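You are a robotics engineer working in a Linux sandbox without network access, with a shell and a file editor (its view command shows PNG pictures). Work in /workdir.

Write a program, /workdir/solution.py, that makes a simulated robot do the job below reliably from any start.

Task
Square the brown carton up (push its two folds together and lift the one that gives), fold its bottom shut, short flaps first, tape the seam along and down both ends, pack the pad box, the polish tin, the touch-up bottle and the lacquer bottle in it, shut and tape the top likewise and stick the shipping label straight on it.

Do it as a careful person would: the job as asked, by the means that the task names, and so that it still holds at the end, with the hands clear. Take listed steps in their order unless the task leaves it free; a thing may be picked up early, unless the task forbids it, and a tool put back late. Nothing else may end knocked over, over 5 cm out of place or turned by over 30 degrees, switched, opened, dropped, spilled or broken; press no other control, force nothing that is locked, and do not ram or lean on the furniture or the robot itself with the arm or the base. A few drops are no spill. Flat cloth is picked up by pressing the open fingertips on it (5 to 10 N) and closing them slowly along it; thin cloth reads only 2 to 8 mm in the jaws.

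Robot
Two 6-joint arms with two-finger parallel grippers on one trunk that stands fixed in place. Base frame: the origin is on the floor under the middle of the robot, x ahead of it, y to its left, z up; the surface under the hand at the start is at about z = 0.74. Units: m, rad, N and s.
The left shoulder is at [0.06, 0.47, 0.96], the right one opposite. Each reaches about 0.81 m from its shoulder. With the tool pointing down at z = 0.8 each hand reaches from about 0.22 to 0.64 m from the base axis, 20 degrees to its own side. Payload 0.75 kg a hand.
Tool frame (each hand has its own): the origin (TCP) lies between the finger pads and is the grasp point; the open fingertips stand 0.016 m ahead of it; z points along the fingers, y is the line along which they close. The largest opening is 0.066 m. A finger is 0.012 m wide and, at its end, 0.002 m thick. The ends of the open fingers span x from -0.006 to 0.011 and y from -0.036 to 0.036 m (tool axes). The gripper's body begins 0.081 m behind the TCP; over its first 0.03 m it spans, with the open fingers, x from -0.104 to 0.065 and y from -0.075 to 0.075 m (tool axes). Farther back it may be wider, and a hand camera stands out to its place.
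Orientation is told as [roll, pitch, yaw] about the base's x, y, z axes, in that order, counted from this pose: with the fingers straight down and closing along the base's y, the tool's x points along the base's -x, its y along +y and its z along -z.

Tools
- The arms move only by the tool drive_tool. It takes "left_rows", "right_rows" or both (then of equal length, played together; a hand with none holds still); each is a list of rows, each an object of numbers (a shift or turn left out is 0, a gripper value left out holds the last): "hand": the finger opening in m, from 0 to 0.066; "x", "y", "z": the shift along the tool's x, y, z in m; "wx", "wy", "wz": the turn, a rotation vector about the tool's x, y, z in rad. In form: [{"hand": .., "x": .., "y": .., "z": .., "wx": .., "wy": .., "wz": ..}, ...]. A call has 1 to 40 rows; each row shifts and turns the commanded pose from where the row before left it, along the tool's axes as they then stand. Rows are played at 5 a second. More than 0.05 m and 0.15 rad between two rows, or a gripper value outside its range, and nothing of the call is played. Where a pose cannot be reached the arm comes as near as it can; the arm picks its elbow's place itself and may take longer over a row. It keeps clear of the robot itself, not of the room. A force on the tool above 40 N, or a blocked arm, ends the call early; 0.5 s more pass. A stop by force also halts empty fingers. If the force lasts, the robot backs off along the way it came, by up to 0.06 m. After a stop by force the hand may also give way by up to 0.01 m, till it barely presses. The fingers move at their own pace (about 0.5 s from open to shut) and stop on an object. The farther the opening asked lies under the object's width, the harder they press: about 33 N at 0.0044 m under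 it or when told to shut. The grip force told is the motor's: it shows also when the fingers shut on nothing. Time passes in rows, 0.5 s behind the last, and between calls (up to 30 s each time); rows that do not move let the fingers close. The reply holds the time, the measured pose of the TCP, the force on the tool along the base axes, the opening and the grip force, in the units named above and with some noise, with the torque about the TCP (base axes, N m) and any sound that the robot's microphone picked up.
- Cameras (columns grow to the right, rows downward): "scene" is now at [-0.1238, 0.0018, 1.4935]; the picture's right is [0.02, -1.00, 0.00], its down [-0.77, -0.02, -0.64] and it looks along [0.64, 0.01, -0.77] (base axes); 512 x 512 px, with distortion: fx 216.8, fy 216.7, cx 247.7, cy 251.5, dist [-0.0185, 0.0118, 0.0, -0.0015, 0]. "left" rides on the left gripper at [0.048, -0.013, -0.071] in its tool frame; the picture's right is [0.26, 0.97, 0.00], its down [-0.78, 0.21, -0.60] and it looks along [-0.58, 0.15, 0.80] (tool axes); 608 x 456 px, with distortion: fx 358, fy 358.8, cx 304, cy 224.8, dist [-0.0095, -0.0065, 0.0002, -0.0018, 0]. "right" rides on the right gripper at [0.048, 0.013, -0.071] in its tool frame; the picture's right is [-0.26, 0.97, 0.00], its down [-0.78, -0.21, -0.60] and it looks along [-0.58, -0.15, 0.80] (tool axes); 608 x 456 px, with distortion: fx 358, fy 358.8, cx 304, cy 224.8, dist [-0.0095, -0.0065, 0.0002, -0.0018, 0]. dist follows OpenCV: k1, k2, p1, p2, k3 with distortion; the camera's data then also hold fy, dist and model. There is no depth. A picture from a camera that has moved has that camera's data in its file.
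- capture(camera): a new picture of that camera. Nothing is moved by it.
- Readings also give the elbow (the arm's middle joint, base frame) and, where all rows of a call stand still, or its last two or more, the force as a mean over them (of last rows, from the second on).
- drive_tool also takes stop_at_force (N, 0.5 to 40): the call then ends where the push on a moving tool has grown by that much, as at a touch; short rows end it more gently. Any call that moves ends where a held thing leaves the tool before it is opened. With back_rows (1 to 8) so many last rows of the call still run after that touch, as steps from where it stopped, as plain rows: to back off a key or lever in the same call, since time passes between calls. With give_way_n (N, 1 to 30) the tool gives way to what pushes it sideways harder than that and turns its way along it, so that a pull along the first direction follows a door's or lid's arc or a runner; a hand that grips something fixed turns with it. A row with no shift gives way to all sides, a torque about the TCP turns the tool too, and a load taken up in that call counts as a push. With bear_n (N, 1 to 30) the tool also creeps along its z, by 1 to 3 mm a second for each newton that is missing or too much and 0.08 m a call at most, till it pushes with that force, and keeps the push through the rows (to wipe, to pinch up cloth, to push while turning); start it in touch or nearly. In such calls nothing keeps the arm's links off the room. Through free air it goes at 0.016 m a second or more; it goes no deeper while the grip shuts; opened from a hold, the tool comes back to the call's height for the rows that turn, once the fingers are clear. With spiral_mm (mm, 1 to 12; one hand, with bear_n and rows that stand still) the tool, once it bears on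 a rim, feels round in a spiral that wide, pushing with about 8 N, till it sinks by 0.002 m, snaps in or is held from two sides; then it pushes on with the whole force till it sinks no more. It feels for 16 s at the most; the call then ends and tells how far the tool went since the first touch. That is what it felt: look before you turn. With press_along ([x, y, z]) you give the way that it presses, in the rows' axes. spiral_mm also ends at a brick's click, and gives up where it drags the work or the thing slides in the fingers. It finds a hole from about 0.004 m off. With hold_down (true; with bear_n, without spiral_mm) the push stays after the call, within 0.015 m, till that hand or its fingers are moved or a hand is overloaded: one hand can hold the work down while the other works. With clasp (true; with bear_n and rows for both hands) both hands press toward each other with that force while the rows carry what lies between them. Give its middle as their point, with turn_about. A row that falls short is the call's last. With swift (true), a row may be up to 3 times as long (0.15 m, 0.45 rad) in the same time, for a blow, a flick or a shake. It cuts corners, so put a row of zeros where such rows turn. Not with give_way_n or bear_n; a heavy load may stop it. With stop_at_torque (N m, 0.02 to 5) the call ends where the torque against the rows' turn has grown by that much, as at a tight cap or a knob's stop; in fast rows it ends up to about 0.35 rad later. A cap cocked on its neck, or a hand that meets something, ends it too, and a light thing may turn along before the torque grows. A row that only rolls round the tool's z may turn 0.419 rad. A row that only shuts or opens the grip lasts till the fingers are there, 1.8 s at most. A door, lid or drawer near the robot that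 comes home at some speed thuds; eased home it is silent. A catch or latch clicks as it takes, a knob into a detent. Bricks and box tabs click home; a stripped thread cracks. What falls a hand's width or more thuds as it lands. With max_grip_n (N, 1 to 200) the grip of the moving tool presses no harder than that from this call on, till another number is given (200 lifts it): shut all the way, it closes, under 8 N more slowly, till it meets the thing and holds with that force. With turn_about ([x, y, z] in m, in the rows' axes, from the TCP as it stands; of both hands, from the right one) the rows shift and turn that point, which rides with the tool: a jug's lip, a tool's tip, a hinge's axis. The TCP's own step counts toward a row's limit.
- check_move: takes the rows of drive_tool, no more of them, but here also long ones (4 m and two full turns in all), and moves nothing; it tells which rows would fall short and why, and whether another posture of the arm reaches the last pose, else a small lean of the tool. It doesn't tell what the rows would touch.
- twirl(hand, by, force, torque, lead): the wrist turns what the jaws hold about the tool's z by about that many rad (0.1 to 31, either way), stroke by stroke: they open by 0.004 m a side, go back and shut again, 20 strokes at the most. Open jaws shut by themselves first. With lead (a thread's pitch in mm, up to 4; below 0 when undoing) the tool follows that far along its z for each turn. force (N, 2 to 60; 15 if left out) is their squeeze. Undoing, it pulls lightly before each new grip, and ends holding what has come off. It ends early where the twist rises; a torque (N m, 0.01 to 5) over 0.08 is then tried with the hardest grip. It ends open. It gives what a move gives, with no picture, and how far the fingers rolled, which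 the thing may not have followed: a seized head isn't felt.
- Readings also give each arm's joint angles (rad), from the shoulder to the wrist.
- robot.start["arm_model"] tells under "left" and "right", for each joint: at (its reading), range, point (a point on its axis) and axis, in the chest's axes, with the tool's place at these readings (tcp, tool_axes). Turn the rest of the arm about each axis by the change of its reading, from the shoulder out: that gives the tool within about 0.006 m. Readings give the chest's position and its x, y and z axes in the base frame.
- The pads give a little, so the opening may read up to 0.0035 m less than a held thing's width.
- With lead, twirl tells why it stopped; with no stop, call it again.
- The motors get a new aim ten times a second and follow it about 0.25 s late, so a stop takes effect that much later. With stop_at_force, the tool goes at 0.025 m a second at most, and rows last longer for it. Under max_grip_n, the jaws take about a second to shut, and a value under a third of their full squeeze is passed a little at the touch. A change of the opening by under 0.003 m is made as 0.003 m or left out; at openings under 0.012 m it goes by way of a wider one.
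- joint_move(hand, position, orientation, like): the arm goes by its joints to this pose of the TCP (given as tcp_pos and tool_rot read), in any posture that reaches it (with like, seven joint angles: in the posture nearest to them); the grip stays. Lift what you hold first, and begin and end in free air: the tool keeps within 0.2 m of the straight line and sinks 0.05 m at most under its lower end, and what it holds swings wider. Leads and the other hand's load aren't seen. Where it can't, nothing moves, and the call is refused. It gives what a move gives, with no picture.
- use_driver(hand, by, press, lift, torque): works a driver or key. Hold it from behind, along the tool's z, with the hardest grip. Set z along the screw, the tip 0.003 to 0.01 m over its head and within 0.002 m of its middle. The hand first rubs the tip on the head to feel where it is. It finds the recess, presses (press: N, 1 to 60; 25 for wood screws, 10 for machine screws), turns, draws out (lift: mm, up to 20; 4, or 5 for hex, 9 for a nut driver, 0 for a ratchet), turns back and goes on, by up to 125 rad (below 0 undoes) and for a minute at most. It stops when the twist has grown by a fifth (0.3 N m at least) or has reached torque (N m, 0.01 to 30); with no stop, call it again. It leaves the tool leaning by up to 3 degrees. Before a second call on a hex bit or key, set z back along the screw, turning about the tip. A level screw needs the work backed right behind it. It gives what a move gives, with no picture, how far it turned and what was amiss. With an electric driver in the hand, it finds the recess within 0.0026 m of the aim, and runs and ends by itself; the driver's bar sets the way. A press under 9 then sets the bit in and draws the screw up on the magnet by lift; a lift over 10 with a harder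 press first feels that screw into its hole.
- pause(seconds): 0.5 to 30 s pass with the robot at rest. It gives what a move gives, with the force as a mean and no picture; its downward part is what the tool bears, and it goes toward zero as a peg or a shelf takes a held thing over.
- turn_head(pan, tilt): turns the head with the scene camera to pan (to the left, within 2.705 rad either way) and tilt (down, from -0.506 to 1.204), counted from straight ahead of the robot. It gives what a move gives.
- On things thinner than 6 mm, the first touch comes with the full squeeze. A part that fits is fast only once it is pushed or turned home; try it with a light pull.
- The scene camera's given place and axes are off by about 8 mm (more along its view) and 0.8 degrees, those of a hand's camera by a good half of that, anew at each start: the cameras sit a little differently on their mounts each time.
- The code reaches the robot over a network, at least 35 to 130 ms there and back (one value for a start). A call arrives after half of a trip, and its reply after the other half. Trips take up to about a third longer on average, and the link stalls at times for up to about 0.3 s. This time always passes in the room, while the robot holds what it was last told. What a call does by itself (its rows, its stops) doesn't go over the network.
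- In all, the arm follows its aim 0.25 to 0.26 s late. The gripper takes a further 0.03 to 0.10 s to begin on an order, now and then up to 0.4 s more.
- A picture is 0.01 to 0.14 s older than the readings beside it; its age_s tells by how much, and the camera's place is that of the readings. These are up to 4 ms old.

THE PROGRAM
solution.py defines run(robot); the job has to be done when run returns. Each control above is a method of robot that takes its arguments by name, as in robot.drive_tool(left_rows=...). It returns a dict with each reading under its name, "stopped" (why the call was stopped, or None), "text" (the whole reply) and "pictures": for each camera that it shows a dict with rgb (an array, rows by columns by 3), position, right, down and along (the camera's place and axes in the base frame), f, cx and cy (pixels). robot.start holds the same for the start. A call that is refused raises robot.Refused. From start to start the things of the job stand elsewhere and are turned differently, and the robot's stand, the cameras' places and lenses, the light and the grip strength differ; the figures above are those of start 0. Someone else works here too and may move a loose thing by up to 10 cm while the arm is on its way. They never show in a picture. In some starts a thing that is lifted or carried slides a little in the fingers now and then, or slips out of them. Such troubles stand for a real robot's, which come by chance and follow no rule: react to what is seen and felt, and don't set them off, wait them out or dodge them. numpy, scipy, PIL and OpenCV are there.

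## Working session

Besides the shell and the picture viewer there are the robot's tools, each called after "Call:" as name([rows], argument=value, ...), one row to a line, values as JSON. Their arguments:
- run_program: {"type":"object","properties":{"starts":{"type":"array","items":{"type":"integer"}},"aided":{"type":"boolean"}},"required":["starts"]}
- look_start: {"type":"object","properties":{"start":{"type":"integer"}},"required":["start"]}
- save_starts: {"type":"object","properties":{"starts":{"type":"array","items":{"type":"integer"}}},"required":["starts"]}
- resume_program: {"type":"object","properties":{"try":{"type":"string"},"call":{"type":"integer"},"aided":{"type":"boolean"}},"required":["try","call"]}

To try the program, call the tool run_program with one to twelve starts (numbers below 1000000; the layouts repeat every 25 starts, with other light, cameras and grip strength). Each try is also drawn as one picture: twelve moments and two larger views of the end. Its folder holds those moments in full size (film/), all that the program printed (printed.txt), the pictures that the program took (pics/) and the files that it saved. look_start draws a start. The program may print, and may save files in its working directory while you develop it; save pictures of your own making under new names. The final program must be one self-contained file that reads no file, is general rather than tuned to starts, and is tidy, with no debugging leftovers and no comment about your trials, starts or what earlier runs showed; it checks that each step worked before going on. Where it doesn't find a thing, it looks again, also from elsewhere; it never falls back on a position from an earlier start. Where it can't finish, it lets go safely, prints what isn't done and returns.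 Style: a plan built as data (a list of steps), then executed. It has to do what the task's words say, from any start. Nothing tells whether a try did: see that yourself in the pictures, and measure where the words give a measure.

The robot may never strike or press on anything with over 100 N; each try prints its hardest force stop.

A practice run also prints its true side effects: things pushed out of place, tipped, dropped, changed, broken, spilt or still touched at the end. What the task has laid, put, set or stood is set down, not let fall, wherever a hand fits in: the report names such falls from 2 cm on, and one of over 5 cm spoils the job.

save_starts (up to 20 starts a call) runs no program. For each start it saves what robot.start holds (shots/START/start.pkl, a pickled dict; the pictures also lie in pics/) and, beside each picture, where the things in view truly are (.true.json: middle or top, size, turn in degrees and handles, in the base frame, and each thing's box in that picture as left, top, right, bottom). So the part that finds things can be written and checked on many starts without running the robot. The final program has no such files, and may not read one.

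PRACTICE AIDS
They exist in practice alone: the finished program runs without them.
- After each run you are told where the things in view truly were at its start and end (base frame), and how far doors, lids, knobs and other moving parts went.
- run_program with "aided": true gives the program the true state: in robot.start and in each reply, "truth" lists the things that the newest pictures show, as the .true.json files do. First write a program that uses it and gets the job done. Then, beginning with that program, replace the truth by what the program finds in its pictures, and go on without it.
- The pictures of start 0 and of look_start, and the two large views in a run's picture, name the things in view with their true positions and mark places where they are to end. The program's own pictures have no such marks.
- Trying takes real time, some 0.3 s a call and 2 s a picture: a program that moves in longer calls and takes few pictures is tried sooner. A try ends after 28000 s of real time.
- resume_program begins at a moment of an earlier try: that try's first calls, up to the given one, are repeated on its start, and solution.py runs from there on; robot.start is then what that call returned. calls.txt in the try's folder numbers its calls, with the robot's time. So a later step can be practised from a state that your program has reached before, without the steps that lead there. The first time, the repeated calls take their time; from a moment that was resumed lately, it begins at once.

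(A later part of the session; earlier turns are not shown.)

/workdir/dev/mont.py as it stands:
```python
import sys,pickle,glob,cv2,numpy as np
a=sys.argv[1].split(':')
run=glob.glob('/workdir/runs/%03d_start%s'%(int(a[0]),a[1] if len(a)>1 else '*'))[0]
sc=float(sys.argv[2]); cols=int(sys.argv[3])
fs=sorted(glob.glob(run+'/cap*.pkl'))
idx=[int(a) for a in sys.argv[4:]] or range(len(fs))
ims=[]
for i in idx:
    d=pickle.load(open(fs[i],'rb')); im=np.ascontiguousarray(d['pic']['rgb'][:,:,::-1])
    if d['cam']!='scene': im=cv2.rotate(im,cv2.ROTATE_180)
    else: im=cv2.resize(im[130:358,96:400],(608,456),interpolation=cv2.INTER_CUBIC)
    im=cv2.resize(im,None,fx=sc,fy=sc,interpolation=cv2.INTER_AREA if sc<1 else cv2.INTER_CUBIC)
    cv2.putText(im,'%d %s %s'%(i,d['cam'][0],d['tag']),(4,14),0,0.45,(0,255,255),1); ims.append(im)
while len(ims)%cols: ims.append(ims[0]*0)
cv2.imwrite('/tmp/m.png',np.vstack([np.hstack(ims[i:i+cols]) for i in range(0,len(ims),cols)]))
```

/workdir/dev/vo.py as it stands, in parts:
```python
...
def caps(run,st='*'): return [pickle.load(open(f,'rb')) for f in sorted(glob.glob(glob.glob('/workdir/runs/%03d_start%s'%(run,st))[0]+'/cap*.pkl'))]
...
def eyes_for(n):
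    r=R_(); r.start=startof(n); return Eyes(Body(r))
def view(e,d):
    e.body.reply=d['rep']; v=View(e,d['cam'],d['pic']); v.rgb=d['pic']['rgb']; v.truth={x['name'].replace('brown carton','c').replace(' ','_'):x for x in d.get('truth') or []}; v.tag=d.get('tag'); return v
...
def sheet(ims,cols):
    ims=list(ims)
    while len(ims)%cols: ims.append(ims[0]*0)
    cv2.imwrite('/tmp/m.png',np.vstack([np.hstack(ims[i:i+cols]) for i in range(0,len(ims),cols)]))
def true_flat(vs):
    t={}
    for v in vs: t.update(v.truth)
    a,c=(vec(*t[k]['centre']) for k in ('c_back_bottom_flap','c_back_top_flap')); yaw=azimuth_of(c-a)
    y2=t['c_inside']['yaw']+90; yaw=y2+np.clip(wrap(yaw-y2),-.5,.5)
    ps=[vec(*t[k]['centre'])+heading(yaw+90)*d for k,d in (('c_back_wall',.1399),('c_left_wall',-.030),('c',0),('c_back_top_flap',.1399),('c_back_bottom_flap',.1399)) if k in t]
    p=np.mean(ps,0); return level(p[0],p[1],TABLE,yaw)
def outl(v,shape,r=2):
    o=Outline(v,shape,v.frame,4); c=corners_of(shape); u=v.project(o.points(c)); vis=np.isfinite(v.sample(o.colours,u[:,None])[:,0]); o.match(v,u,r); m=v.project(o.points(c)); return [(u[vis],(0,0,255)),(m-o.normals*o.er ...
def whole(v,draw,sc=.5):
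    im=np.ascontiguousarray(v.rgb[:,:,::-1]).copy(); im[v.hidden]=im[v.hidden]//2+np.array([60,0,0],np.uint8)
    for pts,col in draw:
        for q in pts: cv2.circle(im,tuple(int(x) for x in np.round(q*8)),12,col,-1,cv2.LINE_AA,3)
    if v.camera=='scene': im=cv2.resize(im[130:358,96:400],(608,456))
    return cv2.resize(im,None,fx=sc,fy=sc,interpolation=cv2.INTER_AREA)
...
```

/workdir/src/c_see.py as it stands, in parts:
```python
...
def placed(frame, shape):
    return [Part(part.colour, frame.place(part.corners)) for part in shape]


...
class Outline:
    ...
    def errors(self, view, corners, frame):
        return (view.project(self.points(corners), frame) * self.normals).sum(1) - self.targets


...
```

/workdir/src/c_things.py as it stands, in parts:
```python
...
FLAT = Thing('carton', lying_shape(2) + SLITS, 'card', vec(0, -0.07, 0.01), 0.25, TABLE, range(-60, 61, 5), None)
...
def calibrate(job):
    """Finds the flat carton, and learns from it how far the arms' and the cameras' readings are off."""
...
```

View /tmp/m.png

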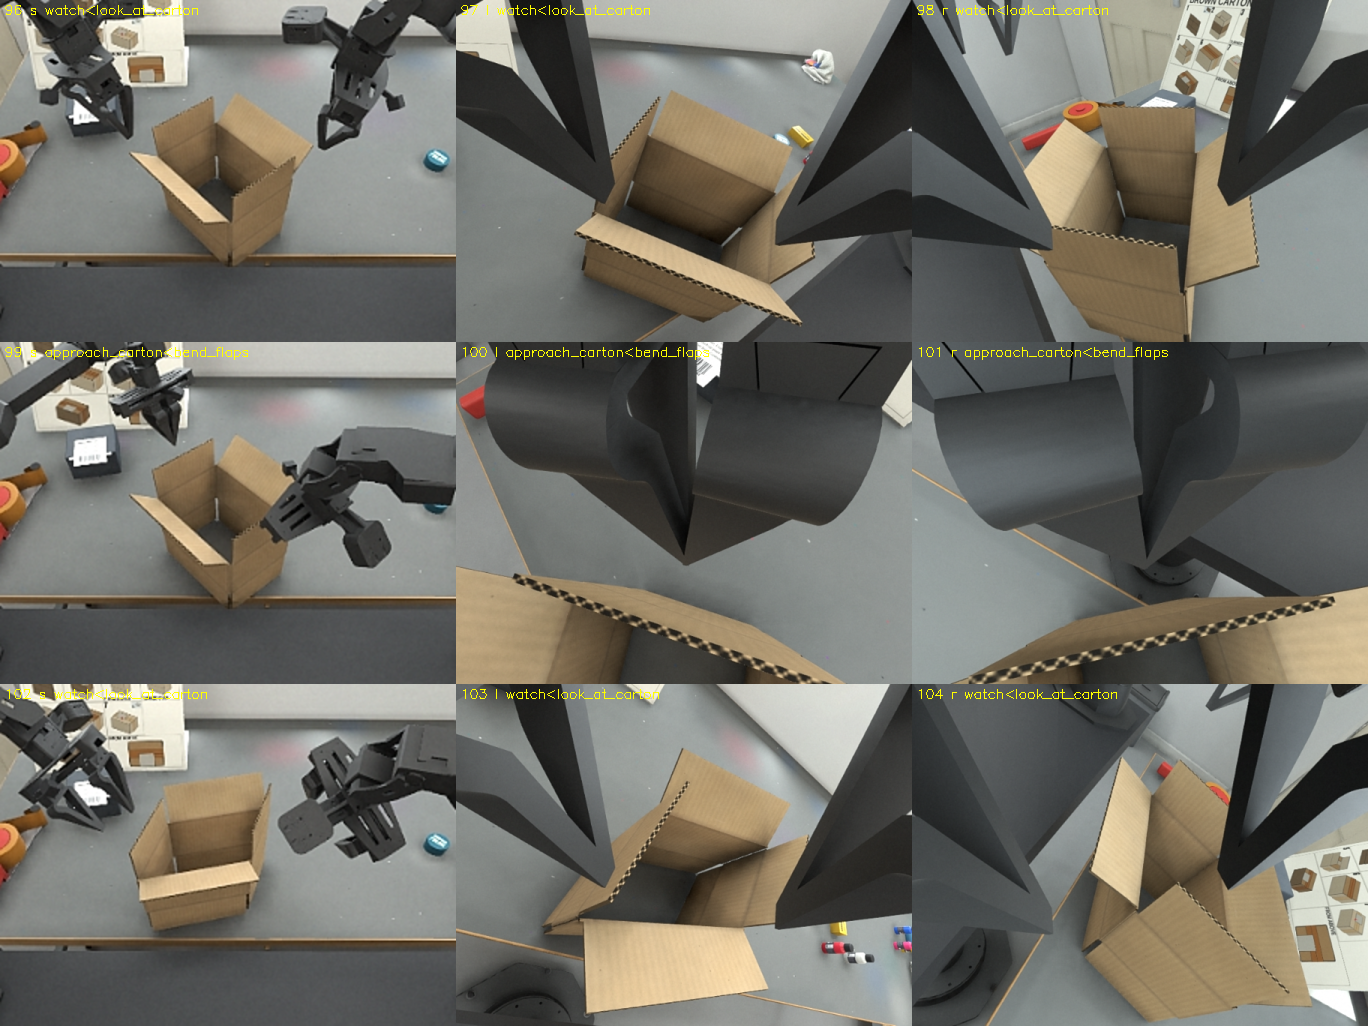

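```bash
cd /workdir && for s in 0 22; do echo == $s; grep -v "meas \|hunt \|fit #" runs/075_start$s/log.txt | sed -n '/square the carton/,$p' | cut -c1-200 | head -48; done
```

```text
== 0
## square the carton up #178 c57 t=330
   LOOK #182 c60 (364 -45 740) y-0.0 [1] | true lw=2 c(366 -49 742) y-91 t0
   #187 c63 feel_table 2,0.015,0.012,0 lw=2 c(366 -49 742) y-91 t0 | miss (1 0 1) (-1 0 -2) op (66 50) 
   #191 c63 feel_table -0.004 lw=2 c(366 -49 742) y-91 t0 | miss (0 0 3) (0 -1 4) op (66 49) 
   #192 c63 feel_table 0.008 lw=2 c(366 -49 742) y-91 t0 | miss (-1 1 0) (0 -2 0) op (66 50) 
   #195 c63 open_carton 2,0,0,1 lw=2 c(367 -48 742) y-91 t0 | miss (-3 -6 1) (1 4 1) op (66 52) 
   #196 c63 open_carton 10,0,0,1 lw=9 c(366 -49 742) y-92 t0 | miss (-3 -6 1) (-1 3 0) op (66 52) 
   #197 c63 open_carton 30,0,0,1 lw=16 c(368 -47 751) y-91 t5 | miss (-2 -4 1) (4 -4 0) op (66 51) 
   #198 c63 open_carton 82,0,0,1 lw=82 mid(366 -58 816) c(367 -46 745) y-92 t2 | miss (-2 -2 2) (4 1 6) op (66 50) 
   #199 c63 open_carton 82,0.12,0.08,0 lw=80 mid(367 -57 813) c(367 -46 742) y-92 t0 | miss (-1 -1 0) (4 2 7) op (66 50) 
   #200 c63 open_carton 135,0,0,1 lw=135 mid(366 -8 793) c(364 -57 742) y-91 t0 | miss (-1 0 0) (4 -1 7) op (66 50) 
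   #201 c63 open_carton wait lw=135 mid(366 -6 793) c(365 -56 742) y-91 t0 | miss (-2 0 2) (5 0 7) op (66 49) 
   #202 c63 open_carton 80,0.03,0.06,0 lw=106 mid(363 -160 840) c(363 -209 787) y-90 t27 | miss (-2 0 3) (3 2 2) op (66 50) 
   MOVED #202-203 c [0.363, -0.209, 0.787] -90.0 -> [0.31, -0.203, 0.812] -82.0 tilt 39 travel<go<watch
   MOVED #206-207 c [0.309, -0.203, 0.812] -82.0 -> [0.304, -0.271, 0.758] -91.0 tilt 9 travel<go<watch
   MOVED #207-208 c [0.304, -0.271, 0.758] -91.0 -> [0.315, -0.269, 0.747] -95.0 tilt 3 watch<look_at_carton<look_at_carton
   MOVED #208-209 c [0.315, -0.269, 0.747] -95.0 -> [0.318, -0.281, 0.743] -102.0 tilt 1 watch<look_at_carton<look_at_carton
   LOOK #214 c72 (320 -278 740) y-13.5 [77] | true lw=76 mid(316 -299 812) c(320 -283 742) y-103 t0
   FAIL #214 c72 the carton springs back too far @ square_carton
   LET GO #214 c72 t=407
   LOOK #220 c75 (319 -278 740) y-12.6 [74] | true lw=76 mid(316 -299 812) c(320 -283 742) y-103 t0
   FAIL #220 c75 the left hand cannot reach @ square_carton>open_carton>approach_carton>approach>travel>track_to
   LET GO #220 c75 t=414
== 22
## square the carton up #169 c57 t=327
   LOOK #173 c60 (365 -82 740) y-0.9 [2] | true lw=2 c(364 -85 742) y-92 t0
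   #178 c63 feel_table 2,0.015,0.012,0 lw=2 c(364 -85 742) y-92 t0 | miss (2 1 1) (1 -1 0) op (66 50) 
   #180 c63 feel_table -0.004 lw=2 c(364 -85 742) y-92 t0 | miss (-1 1 3) (0 -1 3) op (66 50) 
   #181 c63 feel_table 0.008 lw=2 c(364 -85 742) y-92 t0 | miss (0 -1 1) (0 0 0) op (66 50) 
   #184 c63 open_carton 2,0,0,1 lw=2 c(365 -84 742) y-92 t0 | miss (-1 -9 4) (1 4 0) op (66 53) 
   #185 c63 open_carton 10,0,0,1 lw=2 c(364 -84 747) y-92 t3 | miss (-1 -9 5) (0 2 -1) op (66 53) 
   #186 c63 open_carton 30,0,0,1 lw=2 c(365 -79 760) y-91 t11 | miss (-1 -6 5) (2 -5 -1) op (66 52) 
   > #187 stopped in row 17 (right hand): the arm was blocked (hand on something outside); the commanded pose is now the measured one | sweep<open_carton
   #187 c63 open_carton 82,0,0,1 lw=19 c(383 -61 763) y-90 t13 | miss (0 0 0) (0 0 0) op (66 50) 
   FAIL #187 c63 stopped in row 17 (right hand): the arm was blocked (hand on something outside); the commanded pose is now the measured one @ square_carton>open_carton>sweep>follow>play>take>take
   LET GO #187 c63 t=353
   MOVED #187-188 c [0.383, -0.061, 0.763] -90.0 -> [0.383, -0.064, 0.742] -90.0 tilt 0 anchor<let_go<let_go
   LOOK #197 c66 (384 -61 740) y1.1 [5] | true lw=5 c(383 -64 742) y-90 t0
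   LOOK #201 c69 (384 -61 740) y1.1 [6] | true lw=5 c(383 -64 742) y-90 t0
   #206 c72 drag_carton 0.354,-0.085,0,0.04,0 lw=4 | miss (1 0 4) (0 0 1) op (66 66) 
   LOOK #210 c75 (359 -81 740) y0.4 [4] | true lw=4
   MOVED #203-213 c [0.383, -0.064, 0.742] -90.0 -> [0.357, -0.084, 0.742] -90.0 tilt 0 approach_carton<feel_table<open_carton
   #215 c78 feel_table 2,0.015,0.012,0 lw=4 c(357 -84 742) y-90 t0 | miss (2 1 2) (0 -1 0) op (66 50) 
   #218 c78 feel_table -0.004 lw=4 c(357 -84 742) y-90 t0 | miss (-2 0 3) (0 -1 3) op (65 50) 
   #219 c78 feel_table 0.008 lw=4 c(357 -84 742) y-90 t0 | miss (-2 1 -1) (0 -1 0) op (66 50) 
   #222 c78 open_carton 2,0,0,1 lw=5 c(358 -86 743) y-91 t1 | miss (-4 -8 2) (-1 3 0) op (66 53) 
   #223 c78 open_carton 10,0,0,1 lw=14 c(358 -86 743) y-91 t1 | miss (-3 -9 1) (-2 4 2) op (66 52) 
   #224 c78 open_carton 30,0,0,1 lw=32 c(357 -85 744) y-91 t0 | miss (-4 -7 1) (-1 4 0) op (66 51) 
   #225 c78 open_carton 82,0,0,1 lw=82 mid(358 -91 816) c(358 -80 745) y-91 t2 | miss (-3 -1 2) (0 1 1) op (66 51) 
   #226 c78 open_carton 82,0.12,0.08,0 lw=29 c(359 -3 742) y-98 t0 | miss (1 -1 0) (-2 3 -2) op (66 50) 
   #227 c78 open_carton 135,0,0,1 lw=29 c(359 -3 742) y-98 t0 | miss (1 -1 1) (0 -2 -3) op (66 50) 
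   #228 c78 open_carton wait lw=29 c(359 -3 742) y-98 t0 | miss (0 -1 3) (-1 -3 -7) op (66 50) 
   #229 c78 open_carton 80,0.03,0.06,0 lw=29 c(359 -3 742) y-98 t0 | miss (0 -1 4) (0 0 1) op (66 50) 
   LOOK #237 c84 (360 0 740) y-7.4 [29] | true lw=29 c(359 -3 742) y-98 t0
   FAIL #237 c84 the carton springs back too far @ square_carton
   LET GO #237 c84 t=450
```

```bash
cd /workdir && echo == 10; grep -n "FAIL\|calibrate\|##\|MOVED" runs/075_start10/log.txt | cut -c1-220; grep -B3 -A1 "FAIL" runs/075_start10/log.txt | cut -c1-220 | head -40
```

```text
== 10
1:## find the carton and calibrate on it #0 c0 t=0
3:   fit #56 c25 calibrate sup 0.62 seen 5916 [-0.012 -0.01  -1.126 -0.007  0.009  0.014  0.     0.004  0.013]
4:   fit #56 c25 calibrate sup 0.55 seen 5840 [-0.006 -0.005 -0.379 -0.003  0.005  0.006 -0.001  0.003  0.015]
5:   FAIL #56 c25 the pictures of the flat carton do not agree @ calibrate
8:   fit #112 c50 calibrate sup 0.85 seen 5699 [ 0.009  0.009  0.76   0.006 -0.003 -0.006 -0.005  0.     0.02 ]
9:   fit #112 c50 calibrate sup 0.70 seen 5791 [ 0.008  0.007  0.765 -0.001 -0.004 -0.012 -0.003 -0.006  0.024]
10:## find the other things #112 c50 t=201
28:## set the goods aside #164 c77 t=290
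49:   FAIL #251 c87 the polish tin is not where it was @ set_goods_aside>carry>carry>confirm
56:## draw the carton to the middle #275 c99 t=489
61:   MOVED #281-288 c [0.363, 0.145, 0.742] -90.0 -> [0.358, -0.037, 0.742] -91.0 tilt 0 watch<look_at_carton<look_at_carton
70:## square the carton up #289 c108 t=514
93:## stand it up #317 c117 t=584
107:## spread the bottom's long flaps #333 c126 t=620
115:   FAIL #337 c129 the right hand cannot reach @ flare_long_flaps>slide_box>approach_carton>approach>travel>track_to
124:   FAIL #343 c132 the right hand cannot reach @ flare_long_flaps>slide_box>approach_carton>approach>travel>track_to
   hunt #5 c1 carton (367 149) y0 | true None
   fit #56 c25 calibrate sup 0.62 seen 5916 [-0.012 -0.01  -1.126 -0.007  0.009  0.014  0.     0.004  0.013]
   fit #56 c25 calibrate sup 0.55 seen 5840 [-0.006 -0.005 -0.379 -0.003  0.005  0.006 -0.001  0.003  0.015]
   FAIL #56 c25 the pictures of the flat carton do not agree @ calibrate
   LET GO #56 c25 t=95
--
   meas #235 c86 confirm<pick_good polish tin sup 0.59 seen 94 (389 37 752) y-89 err (8 11 0) y0.0 tilt 0
   #242 c86 pick_good wait lw=2 | miss (-3 3 2) (3 1 -1) op (65 51) 
   meas #251 c87 confirm<carry polish tin sup 0.42 seen 91 None guess off (10 6 0) tilt 0
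   FAIL #251 c87 the polish tin is not where it was @ set_goods_aside>carry>carry>confirm
   LET GO #251 c87 t=450
--
   fit #337 c129 look_at_carton sup 0.46 seen 683 [ 0.001  0.002  1.641 84.502 -0.26  46.01   3.269 45.849]
   fit #337 c129 look_at_carton sup 0.46 seen 636 [ 0.002  0.002  1.625 84.438 -0.129 89.98   3.115 89.913]
   LOOK #337 c129 (366 -38 912) y93.9 [85  0  0  4  1] | true lw=85 mid(355 -44 861) c(283 -43 861) y-87 t90
   FAIL #337 c129 the right hand cannot reach @ flare_long_flaps>slide_box>approach_carton>approach>travel>track_to
   LET GO #337 c129 t=624
--
   fit #343 c132 look_at_carton sup 0.47 seen 679 [ 0.002  0.002  1.378 84.535 -0.295 43.85   3.383 47.951]
   fit #343 c132 look_at_carton sup 0.48 seen 624 [ 0.002  0.002  1.38  84.444 -0.114 90.     3.157 90.575]
   LOOK #343 c132 (366 -38 912) y93.9 [85  0  0  4  1] | true lw=85 mid(355 -44 861) c(283 -43 861) y-87 t90
   FAIL #343 c132 the right hand cannot reach @ flare_long_flaps>slide_box>approach_carton>approach>travel>track_to
   LET GO #343 c132 t=630
```

```bash
cd /workdir && grep -v "meas \|hunt \|fit #" runs/075_start18/log.txt | grep -n "##\|FAIL" | cut -c1-200;  grep -v "meas \|hunt " runs/075_start18/log.txt | sed -n '/tape the bottom/,$p' | cut -c1-240 | head -50; python dev/mont.py 75:10 0.45 5 $(seq 0 24)
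```

```text
1:## find the carton and calibrate on it #0 c0 t=0
2:## find the other things #56 c25 t=110
3:## set the goods aside #85 c40 t=166
12:## draw the carton to the middle #159 c48 t=290
17:## square the carton up #172 c57 t=309
31:## stand it up #200 c66 t=377
37:## spread the bottom's long flaps #216 c75 t=410
46:## fold the bottom's short flaps #244 c90 t=454
53:## fold the bottom's long flaps #261 c99 t=515
60:## tape the bottom #281 c108 t=552
78:   FAIL #323 c119 the tape does not take on the lid @ tape_seam>lay_tape
124:   FAIL #396 c130 the tape does not run along the seam @ tape_seam>lay_tape
## tape the bottom #281 c108 t=552
   fit #285 c111 look_at_carton sup 0.76 seen 585 [ -0.     -0.001  -0.219  87.638 103.124  54.974  89.235  54.948]
   LOOK #285 c111 (340 15 912) y40.2 [ 88 103  55  89  55] | true fb=52 kb=52 kt=2 lb=90 lw=87 rb=89 mid(328 16 861) c(284 73 861) y-139 t90
   #297 c114 take_gun wait fb=52 kb=52 kt=2 lb=90 lw=87 c(284 73 861) y-139 t90 | miss (-1 1 -1) (-2 -2 0) op (22 66) 
   #299 c114 take_gun wait fb=52 kb=52 lb=90 lw=87 rb=89 c(284 73 861) y-139 t90 | miss (-2 1 -5) (-3 -2 0) op (22 66) ROLLER (361 57 -114) pitch 133 roll 48 yaw 32 | mine (355 66 -119)
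   fit #303 c116 measure_grasp sup 0.63 seen 139 [ 0.008 -0.036 -0.017 -0.001  0.001 -0.   ]
   fit #305 c117 approach_carton sup 0.65 seen 46 [-0.001  0.004 -0.606]
   fit #307 c119 measure_grasp sup 0.72 seen 183 [-0.001 -0.02  -0.009 -0.001  0.001  0.001]
   #308 c119 lay_tape -0.13,-0.043,92,0,0 fb=52 kb=52 kt=2 lb=90 lw=87 rb=89 mid(328 16 861) c(284 73 861) y-139 t90 | miss (0 0 -4) (-3 -2 0) op (22 66) ROLLER (-132 -2 -47) pitch 90 roll -1 yaw 0 | mine (-129 0 -46)
   #313 c119 lay_tape 0.065,0,0,20 fb=90 kb=90 lb=90 lw=87 rb=90 mid(328 16 862) c(284 72 862) y-140 t90 | miss (0 0 6) (-6 -2 0) op (22 65) ROLLER (-135 -5 -37) pitch 90 roll -1 yaw 0 | mine (-132 0 -37)
   #314 c119 lay_tape -0.118,-0.043,92,0,0 fb=90 kb=90 lb=90 lw=87 rb=90 mid(328 16 862) c(284 73 862) y-140 t90 | miss (-2 -1 1) (-6 -2 0) op (22 65) ROLLER (-126 -4 -42) pitch 89 roll -1 yaw 1 | mine (-122 0 -42)
   > #315 heard: rip | sweep<press_tape
   #315 c119 press_tape -0.115,-0.043,92,5.5,0 fb=90 kb=90 lb=90 lw=87 rb=90 mid(330 16 862) c(284 73 862) y-140 t90 | miss (5 2 3) (-6 -1 0) op (22 65) ROLLER (-116 -6 -41) pitch 89 roll -1 yaw 1 | mine (-109 -2 -40)
   > #316 heard: rip | sweep<press_tape
   #316 c119 press_tape -0.115,-0.012,92,5.5,1 fb=90 kb=90 lb=90 lw=87 rb=90 mid(330 16 862) c(285 73 862) y-139 t90 | miss (6 5 4) (-6 -1 0) op (22 65) ROLLER (-115 -4 -10) pitch 88 roll -2 yaw 0 | mine (-105 0 -7)
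   #317 c119 lay_tape -0.097,0.017,92,1,0 fb=90 kb=90 lb=90 lw=87 rb=90 mid(330 16 862) c(285 73 862) y-139 t90 | miss (3 2 2) (-6 -1 0) op (22 65) ROLLER (-98 -6 18) pitch 90 roll -1 yaw 0 | mine (-93 -1 19)
   #318 c119 press_tape -0.097,0.012,92,0,-14 fb=90 kb=90 lb=90 lw=87 rb=90 mid(329 16 862) c(284 73 862) y-139 t90 | miss (-7 2 -7) (-6 -1 0) op (22 65) ROLLER (-113 8 3) pitch 87 roll 0 yaw -1 | mine (-108 11 4)
   #319 c119 press_tape -0.097,0.012,92,0,-16.8 fb=90 kb=90 lb=90 lw=87 rb=90 mid(330 16 862) c(284 73 862) y-139 t90 | miss (-6 3 -6) (-6 -1 0) op (22 65) ROLLER (-114 9 3) pitch 87 roll 0 yaw 0 | mine (-107 14 5)
   #320 c119 press_tape -0.097,0.012,92,0,-20.3 fb=90 kb=90 lb=90 lw=87 rb=90 mid(330 16 862) c(284 73 862) y-139 t90 | miss (-8 4 -11) (-6 -1 0) op (22 65) ROLLER (-115 14 -1) pitch 87 roll 1 yaw -1 | mine (-110 17 0)
   #321 c119 press_tape -0.075,0.012,90,0,-14 fb=90 kb=90 lb=90 lw=87 rb=90 mid(330 16 862) c(284 73 862) y-139 t90 | miss (-22 -8 -17) (-6 -1 0) op (22 65) ROLLER (-114 18 -6) pitch 84 roll 1 yaw -1 | mine (-109 20 -5)
   #322 c119 press_tape -0.075,0.012,90,0,-16.8 fb=90 kb=90 lb=90 lw=87 rb=90 mid(330 16 862) c(284 73 862) y-139 t90 | miss (-23 -6 -21) (-6 -1 0) op (22 65) ROLLER (-116 19 -11) pitch 83 roll 1 yaw -1 | mine (-109 22 -9)
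   #323 c119 press_tape -0.075,0.012,90,0,-20.3 fb=90 kb=90 lb=90 lw=87 rb=90 mid(330 17 862) c(284 73 862) y-139 t90 | miss (-23 -6 -26) (-6 -1 0) op (22 65) ROLLER (-114 22 -15) pitch 84 roll 2 yaw -2 | mine (-109 26 -14)
   FAIL #323 c119 the tape does not take on the lid @ tape_seam>lay_tape
   LET GO #323 c119 t=629
   MOVED #324-325 c [0.285, 0.073, 0.862] -139.0 -> [0.289, 0.076, 0.861] -139.0 tilt 90 glide<let_go<let_go
   > #325 heard: rip | glide<let_go
   > #328 heard: snap | travel<put_gun_back
   fit #337 c122 look_at_carton sup 0.86 seen 599 [  0.      0.001   0.489  89.437 103.671  75.224  86.15   89.167]
   LOOK #337 c122 (347 20 912) y40.7 [ 89 104  75  86  89] | true fb=87 kb=87 lb=89 lw=89 rb=89 mid(336 21 861) c(289 76 861) y-139 t90
   #350 c125 take_gun wait fb=87 kb=87 kt=1 lb=89 lw=89 c(289 76 861) y-139 t90 | miss (-1 1 -3) (-3 -3 0) op (22 66) 
   #352 c125 take_gun wait fb=87 kb=87 lb=89 lw=89 c(289 76 861) y-139 t90 | miss (-3 -1 -7) (-3 -3 0) op (22 66) ROLLER (356 55 -115) pitch 133 roll 48 yaw 32 | mine (343 62 -123)
   fit #356 c127 measure_grasp sup 0.60 seen 138 [ 0.007 -0.052 -0.02  -0.002  0.001  0.   ]
   fit #358 c128 approach_carton sup 0.69 seen 48 [-0.001  0.003 -0.422]
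   fit #360 c130 measure_grasp sup 0.71 seen 189 [-0.002 -0.019 -0.01  -0.001  0.001  0.002]
   #361 c130 lay_tape -0.13,-0.043,92,0,0 fb=87 kb=87 kt=1 lb=89 rb=89 c(289 76 861) y-139 t90 | miss (1 -2 -3) (-3 -3 0) op (22 66) ROLLER (-124 -7 -47) pitch 91 roll -1 yaw -1 | mine (-130 -1 -46)
   #365 c130 lay_tape 0.065,0,0,20 fb=89 kb=90 lb=90 rb=90 c(290 75 861) y-138 t90 | miss (-1 1 0) (-2 -4 0) op (22 66) ROLLER (-127 -7 -44) pitch 90 roll -1 yaw 0 | mine (-131 1 -43)
   #366 c130 lay_tape -0.118,-0.043,92,0,0 fb=89 kb=90 lb=90 rb=90 c(290 75 861) y-138 t90 | miss (-1 0 0) (-2 -4 0) op (22 66) ROLLER (-114 -7 -43) pitch 90 roll -1 yaw 0 | mine (-118 1 -43)
   > #367 heard: rip | sweep<press_tape
   #367 c130 press_tape -0.115,-0.043,92,5.5,0 fb=89 kb=90 lb=90 rb=90 c(291 75 861) y-138 t90 | miss (4 3 1) (-1 -4 0) op (22 66) ROLLER (-105 -8 -43) pitch 90 roll -2 yaw -1 | mine (-107 -1 -42)
   #368 c130 press_tape -0.115,-0.012,92,5.5,1 fb=89 kb=90 lb=90 rb=90 c(291 75 862) y-138 t90 | miss (6 5 4) (-1 -4 0) op (22 66) ROLLER (-105 -8 -10) pitch 89 roll -1 yaw 0 | mine (-103 -1 -7)
   > #369 heard: rip, rip, rip | sweep<press_tape
   #369 c130 press_tape -0.115,-0.012,92,6.6,1.2 fb=89 kb=90 lb=90 rb=90 c(291 75 862) y-138 t90 | miss (10 7 2) (-1 -4 0) op (22 66) ROLLER (-103 -10 -12) pitch 89 roll -2 yaw 0 | mine (-97 -3 -8)
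   #370 c130 lay_tape -0.097,0.017,92,1,0 fb=90 kb=90 lb=90 rb=90 c(291 75 862) y-138 t90 | miss (5 2 0) (-1 -4 0) op (22 66) ROLLER (-89 -10 15) pitch 90 roll -2 yaw -1 | mine (-90 -2 18)
   > #371 heard: rip | sweep<press_tape
   #371 c130 press_tape -0.097,0.012,92,0,-14 fb=90 kb=90 lb=90 rb=90 c(291 75 862) y-138 t90 | miss (-6 2 -9) (-1 -4 0) op (22 65) ROLLER (-105 5 1) pitch 87 roll 0 yaw -2 | mine (-106 12 3)
   #372 c130 press_tape -0.075,0.012,90,0,-14 fb=90 kb=90 lb=90 rb=90 c(291 75 862) y-138 t90 | miss (-21 -6 -19) (-1 -4 0) op (22 65) ROLLER (-107 12 -10) pitch 83 roll 1 yaw -2 | mine (-107 20 -8)
   #373 c130 press_tape -0.075,0.012,90,0,-16.8 fb=90 kb=90 lb=90 rb=90 c(291 75 862) y-138 t90 | miss (-21 -6 -23) (-1 -3 0) op (22 65) ROLLER (-106 15 -13) pitch 83 roll 2 yaw -2 | mine (-107 22 -11)
   #374 c130 press_tape -0.075,0.012,90,0,-20.3 fb=90 kb=90 lb=90 rb=90 c(291 75 862) y-138 t90 | miss (-22 -6 -28) (-1 -3 0) op (22 65) ROLLER (-106 19 -18) pitch 84 roll 2 yaw -3 | mine (-107 25 -16)
   #375 c130 lay_tape -0.03,-0.16,0.05,0 fb=90 kb=90 lb=90 rb=90 c(312 97 861) y-140 t90 | miss (-5 2 -28) (1 -1 1) op (22 66) ROLLER (-78 15 -18) pitch 86 roll 2 yaw -3 | mine (-82 20 -15)
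   #376 c130 press_tape -0.0521,0.012,82.1,0,-14 fb=90 kb=90 lb=90 rb=90 c(327 112 868) y-141 t90 | miss (-8 -1 -20) (0 -1 2) op (22 66) ROLLER (-59 10 -9) pitch 79 roll 1 yaw -2 | mine (-59 15 -7)
```

View /tmp/m.png

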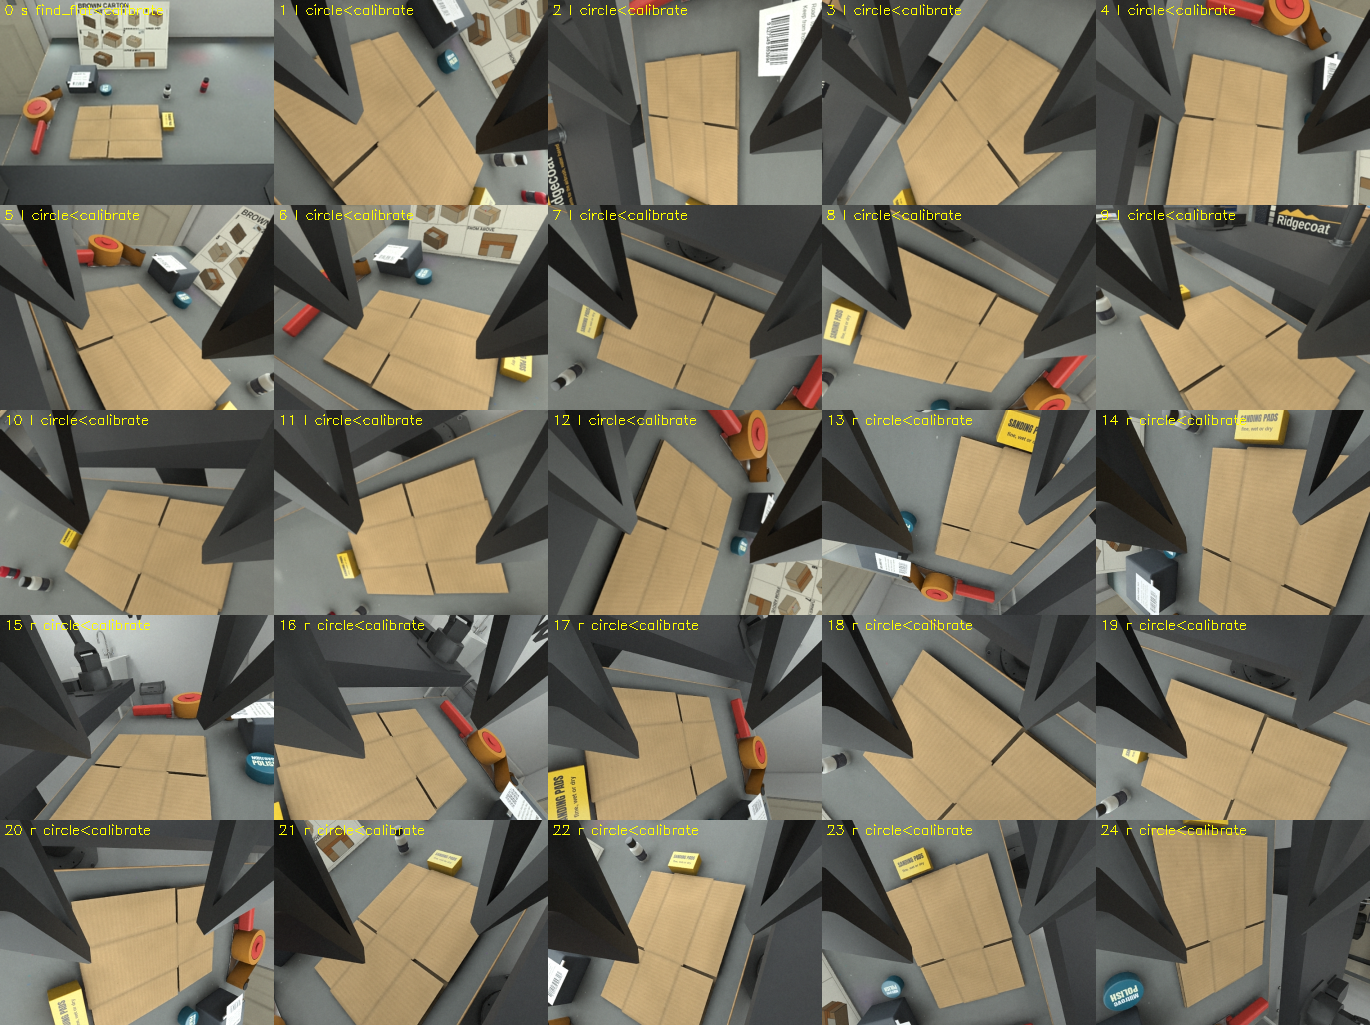

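```bash
cd /workdir
cat dev/vo.py dev/off.py dev/lag.py; grep -h "calibrate sup" runs/07[15]_start*/log.txt | cut -c1-150
```

```text
# offline vision harness: exec after src
import glob,pickle,sys,time,os
for f in sorted(glob.glob('/workdir/src/*.py')): exec(compile(open(f).read(),f,'exec'))
np.set_printoptions(suppress=True,linewidth=200,precision=4)
def caps(run,st='*'): return [pickle.load(open(f,'rb')) for f in sorted(glob.glob(glob.glob('/workdir/runs/%03d_start%s'%(run,st))[0]+'/cap*.pkl'))]
def startof(n): return pickle.load(open('/workdir/shots/%d/start.pkl'%n,'rb'))
class R_: pass
def eyes_for(n):
    r=R_(); r.start=startof(n); return Eyes(Body(r))
def view(e,d):
    e.body.reply=d['rep']; v=View(e,d['cam'],d['pic']); v.rgb=d['pic']['rgb']; v.truth={x['name'].replace('brown carton','c').replace(' ','_'):x for x in d.get('truth') or []}; v.tag=d.get('tag'); return v
def shot(n):
    e=eyes_for(n); s=e.body.reply; import json
    t=json.load(open(glob.glob('/workdir/shots/%d/pics/*scene.true.json'%n)[0]))
    return e,view(e,dict(rep=s,cam='scene',pic=s['pictures']['scene'],truth=t if isinstance(t,list) else t['things']))
def zoom(v,p,r=60,size=300,draw=None,img=None):
    u=v.project(np.array([p],float))[0]; k=size/(2*r); M=np.array([[k,0,size/2-k*u[0]],[0,k,size/2-k*u[1]]])
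    im=cv2.warpAffine(np.ascontiguousarray(v.rgb[:,:,::-1]) if img is None else img,M,(size,size),flags=cv2.INTER_CUBIC)
    if im.ndim==2: im=cv2.cvtColor((im*255).clip(0,255).astype(np.uint8),cv2.COLOR_GRAY2BGR)
    for pts,col in draw or []:
        for q in pts: cv2.circle(im,tuple(int(x) for x in np.round((M@np.r_[q,1])*8)),8,col,-1,cv2.LINE_AA,3)
    return im
def sheet(ims,cols):
    ims=list(ims)
    while len(ims)%cols: ims.append(ims[0]*0)
    cv2.imwrite('/tmp/m.png',np.vstack([np.hstack(ims[i:i+cols]) for i in range(0,len(ims),cols)]))
def true_flat(vs):
    t={}
    for v in vs: t.update(v.truth)
    a,c=(vec(*t[k]['centre']) for k in ('c_back_bottom_flap','c_back_top_flap')); yaw=azimuth_of(c-a)
    y2=t['c_inside']['yaw']+90; yaw=y2+np.clip(wrap(yaw-y2),-.5,.5)
    ps=[vec(*t[k]['centre'])+heading(yaw+90)*d for k,d in (('c_back_wall',.1399),('c_left_wall',-.030),('c',0),('c_back_top_flap',.1399),('c_back_bottom_flap',.1399)) if k in t]
    p=np.mean(ps,0); return level(p[0],p[1],TABLE,yaw)
def outl(v,shape,r=2):
    o=Outline(v,shape,v.frame,4); c=corners_of(shape); u=v.project(o.points(c)); vis=np.isfinite(v.sample(o.colours,u[:,None])[:,0]); o.match(v,u,r); m=v.project(o.points(c)); return [(u[vis],(0,0,255)),(m-o.normals*o.errors(v,c,v.frame)[:,None],(0,255,0))]
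def whole(v,draw,sc=.5):
    im=np.ascontiguousarray(v.rgb[:,:,::-1]).copy(); im[v.hidden]=im[v.hidden]//2+np.array([60,0,0],np.uint8)
    for pts,col in draw:
        for q in pts: cv2.circle(im,tuple(int(x) for x in np.round(q*8)),12,col,-1,cv2.LINE_AA,3)
    if v.camera=='scene': im=cv2.resize(im[130:358,96:400],(608,456))
    return cv2.resize(im,None,fx=sc,fy=sc,interpolation=cv2.INTER_AREA)
def rectify(v,frame,xs,ys,res,grid=.01):
    X,Y=np.meshgrid(np.arange(*xs,res),np.arange(ys[1],ys[0],-res)); u=v.project(frame.place(np.stack([X,Y,0*X],-1))).astype(np.float32)
    im=cv2.remap(np.ascontiguousarray(v.rgb[:,:,::-1]),u,None,cv2.INTER_CUBIC)
    for x in np.arange(math.ceil(xs[0]/grid),xs[1]/grid):
        for y in np.arange(math.ceil(ys[0]/grid),ys[1]/grid): cv2.circle(im,(round((x*grid-xs[0])/res),round((ys[1]-y*grid)/res)),1,(255,0,0) if x==0 or y==0 else (0,200,255),-1)
    return im
def calibrated(run,st):
    e=eyes_for(st); C=caps(run,st); vs=[view(e,d) for d in C]; cal=[v for v in vs if v.tag in('cal','first','second')]; f,r=e.calibrate(cal,FLAT.shape,true_flat(cal))
    for v in vs: v.align(e.errors)
    return e,vs
def true_frame(t,name):
    x=t[name.replace(' ','_')]
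    if 'gun' in name: return level(*x['centre'],x['yaw'])*level(.1415,-.0505,0,0)
    if 'label' in name: return level(*x['centre'],x['yaw']+90)
    return level(*x['centre'][:2],TABLE,x['yaw'])
# offline: exec src + hook, fake kinematic robot
import glob
for f in sorted(glob.glob('/workdir/src/*.py'))+['/workdir/dev/hook.py']: exec(compile(open(f).read(),f,'exec'))
exec(open('/workdir/dev/lay.py').read().split("if __name__")[0])
class Fake:
    class Refused(Exception): pass
    def __init__(s,start):
        s.start=start; s.r={k:v for k,v in start.items() if k!='pictures'}; s.t=0; s.held={}
        s.T={h:Arm.read_tool(type('a',(),{'side':h}),start) for h in SIDES}; s.q={h:np.delete(vec(*start[h+'_joint angles']),2) for h in SIDES}
    def rep(s):
        r=dict(s.r); r['stopped']=None; r['text']=''; r['time']=s.t
        for h in SIDES:
            r[h+'_tcp_pos']=s.T[h].p.tolist(); r[h+'_tool_rot']=Rotation.from_matrix(s.T[h].R@HAND_DOWN).as_euler('xyz').tolist(); r[h+'_joint angles']=np.insert(s.q[h],2,0).tolist()
        return r
    def drive_tool(s,left_rows=(),right_rows=(),**k):
        for h,rows in (('left',left_rows),('right',right_rows)):
            assert len(rows)<=40
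            for r in rows:
                d=vec(*[r.get(a,0) for a in 'xyz']); w=vec(*[r.get('w'+a,0) for a in 'xyz']); assert norm(d)<=.05 and norm(w)<=.15
                s.T[h]=s.T[h]*Frame(d,turn(w)); q=joints_near(h,s.T[h],s.q[h])
                if q is None: print('FAKE out of reach',h)
                else: s.q[h]=q
                if 'hand' in r: s.r[h+'_opening']=max(r['hand'],s.held.get(h,0))
        s.t+=max(len(left_rows),len(right_rows))/5+.6; return s.rep()
    def joint_move(s,hand,position,orientation,like):
        s.T[hand]=Frame(vec(*position),Rotation.from_euler('xyz',orientation).as_matrix()@HAND_DOWN); s.q[hand]=joints_near(hand,s.T[hand],np.delete(like,2)); s.t+=1; return s.rep()
    def pause(s,seconds): s.t+=seconds; return s.rep()
    def turn_head(s,pan,tilt): return s.rep()
    def capture(s,camera): return {'pictures':{camera:None}}
def startof(n): return pickle.load(open('/workdir/shots/%d/start.pkl'%n,'rb'))
import pickle,glob,sys,numpy as np
np.set_printoptions(suppress=True,linewidth=200,precision=1)
for d in sorted(glob.glob('/workdir/runs/%03d_start*'%int(sys.argv[1]))):
    L=pickle.load(open(d+'/lags.pkl','rb'))
    for side in('left','right'):
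        D=[x for x in L if x['side']==side and x['who'].startswith('travel') and not x['force'].any() and x['mass']==0]
        D=[x for i,x in enumerate(D) if i==0 or np.abs(x['aim']-D[i-1]['aim']).max()>.05]
        lead=np.array([x['aim']-x['read'] for x in D])*1e3; s=np.array([x['slack'] for x in D]); w=np.array([x['w'] for x in D]); old=np.array([x['q']-x['read'] for x in D])*1e3
        o=[]
        for j in range(6):
            A=np.c_[s[:,j],s[:,j]*np.abs(w[:,j]),-w[:,j]] if j in(1,2) else np.c_[s[:,j],-w[:,j]] if j in (3,4) else s[:,j:j+1]
            c=np.linalg.lstsq(A,lead[:,j],rcond=None)[0]; o.append('%s %.1f>%.1f'%(c,np.sqrt((old[:,j]**2).mean()),np.sqrt(((A@c-lead[:,j])**2).mean())))
        print(d[-2:],side[0],len(D),' | '.join(o))
   fit #56 c25 calibrate sup 0.96 seen 5078 [-0.027 -0.013  1.473 -0.014  0.01  -0.009  0.007  0.007  0.007]
   fit #56 c25 calibrate sup 0.87 seen 5132 [-0.027 -0.013  1.588 -0.013  0.01  -0.01   0.006  0.007  0.007]
   fit #56 c25 calibrate sup 0.98 seen 5993 [-0.031  0.012 -1.747 -0.018 -0.002 -0.004 -0.004  0.01   0.01 ]
   fit #56 c25 calibrate sup 0.95 seen 5943 [-0.031  0.012 -1.778 -0.018 -0.001 -0.004 -0.004  0.01   0.01 ]
   fit #55 c25 calibrate sup 0.93 seen 4932 [-0.003 -0.008  0.225 -0.002  0.005 -0.     0.001 -0.001  0.009]
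   fit #55 c25 calibrate sup 0.84 seen 5082 [-0.003 -0.008  0.224 -0.002  0.005 -0.     0.001 -0.001  0.009]
   fit #56 c25 calibrate sup 0.97 seen 4951 [-0.024 -0.014  1.57  -0.013  0.01  -0.01   0.007  0.007  0.007]
   fit #56 c25 calibrate sup 0.92 seen 4996 [-0.024 -0.014  1.674 -0.013  0.01  -0.01   0.007  0.007  0.007]
   fit #56 c25 calibrate sup 0.62 seen 5916 [-0.012 -0.01  -1.126 -0.007  0.009  0.014  0.     0.004  0.013]
   fit #56 c25 calibrate sup 0.55 seen 5840 [-0.006 -0.005 -0.379 -0.003  0.005  0.006 -0.001  0.003  0.015]
   fit #112 c50 calibrate sup 0.85 seen 5699 [ 0.009  0.009  0.76   0.006 -0.003 -0.006 -0.005  0.     0.02 ]
   fit #112 c50 calibrate sup 0.70 seen 5791 [ 0.008  0.007  0.765 -0.001 -0.004 -0.012 -0.003 -0.006  0.024]
   fit #56 c25 calibrate sup 0.94 seen 5277 [ 0.008 -0.    -1.591  0.001  0.001  0.003  0.002  0.001  0.013]
   fit #56 c25 calibrate sup 0.92 seen 5119 [ 0.008 -0.    -1.638  0.001  0.001  0.004  0.002  0.001  0.013]
   fit #57 c25 calibrate sup 0.97 seen 5869 [-0.002 -0.007  0.572  0.     0.003 -0.007  0.004  0.001  0.012]
   fit #57 c25 calibrate sup 0.91 seen 5986 [-0.002 -0.007  0.607 -0.004  0.003 -0.015  0.004 -0.004  0.014]
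   fit #56 c25 calibrate sup 0.98 seen 5974 [-0.031  0.012 -1.711 -0.018 -0.002 -0.004 -0.004  0.01   0.01 ]
   fit #56 c25 calibrate sup 0.95 seen 5958 [-0.031  0.012 -1.74  -0.018 -0.002 -0.004 -0.004  0.01   0.01 ]
```

```bash
cd /workdir && export OMP_NUM_THREADS=1 OPENBLAS_NUM_THREADS=1 && cat > /tmp/c10.py <<'E'
exec(open('/workdir/dev/vo.py').read())
e=eyes_for(10); C=caps(75,10); vs=[view(e,d) for d in C[:25]]
T=true_flat(vs); print(T.p,T.yaw)
t0=time.time()
f,r=e.calibrate(vs,FLAT.shape,T); print(f.p-T.p,f.yaw-T.yaw,r,time.time()-t0)
for k,v in e.errors.items(): print(k,v)
for i in range(3):
    f,r=e.calibrate(vs,FLAT.shape,f); print(f.p-T.p,f.yaw-T.yaw,r)
for k,v in e.errors.items(): print(k,v)
sheet([whole(v,outl(v,placed(f,FLAT.shape),4),.5) for v in vs[1:25:2]],4)
E
python /tmp/c10.py
```

```text
[0.363  0.1449 0.74  ] 0.0
[-0.0052 -0.0036  0.    ] -0.7391293553499779 0.5681406306632838 5.2699103355407715
scene [-0.0047  0.007   0.0096 -0.0005  0.0033  0.0141]
left [-0.0074  0.0061  0.0065  0.0027 -0.0017  0.0081  0.0027  0.0023 -0.0004  0.0256  0.0061 -0.0489]
right [ 0.0213  0.0197  0.0156  0.0067  0.0104  0.0172 -0.0239 -0.0466  0.0229  0.0832 -0.0345  0.0408]
[0.0059 0.0066 0.    ] 0.5035299578650473 0.7418655097613883
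[0.0059 0.0066 0.    ] 0.5005736004987755 0.7424090757424091
[0.0059 0.0066 0.    ] 0.5010300286589247 0.7425759092425759
scene [-0.0016 -0.003  -0.0091 -0.0036 -0.0056  0.0227]
left [-0.007   0.0094  0.0095  0.0023 -0.0013  0.0079 -0.0294  0.002   0.0003  0.0251  0.006  -0.0571]
right [-0.0037 -0.0029 -0.0046  0.0074 -0.005   0.0041 -0.0525 -0.0166  0.0067  0.1742 -0.0368 -0.0259]
```

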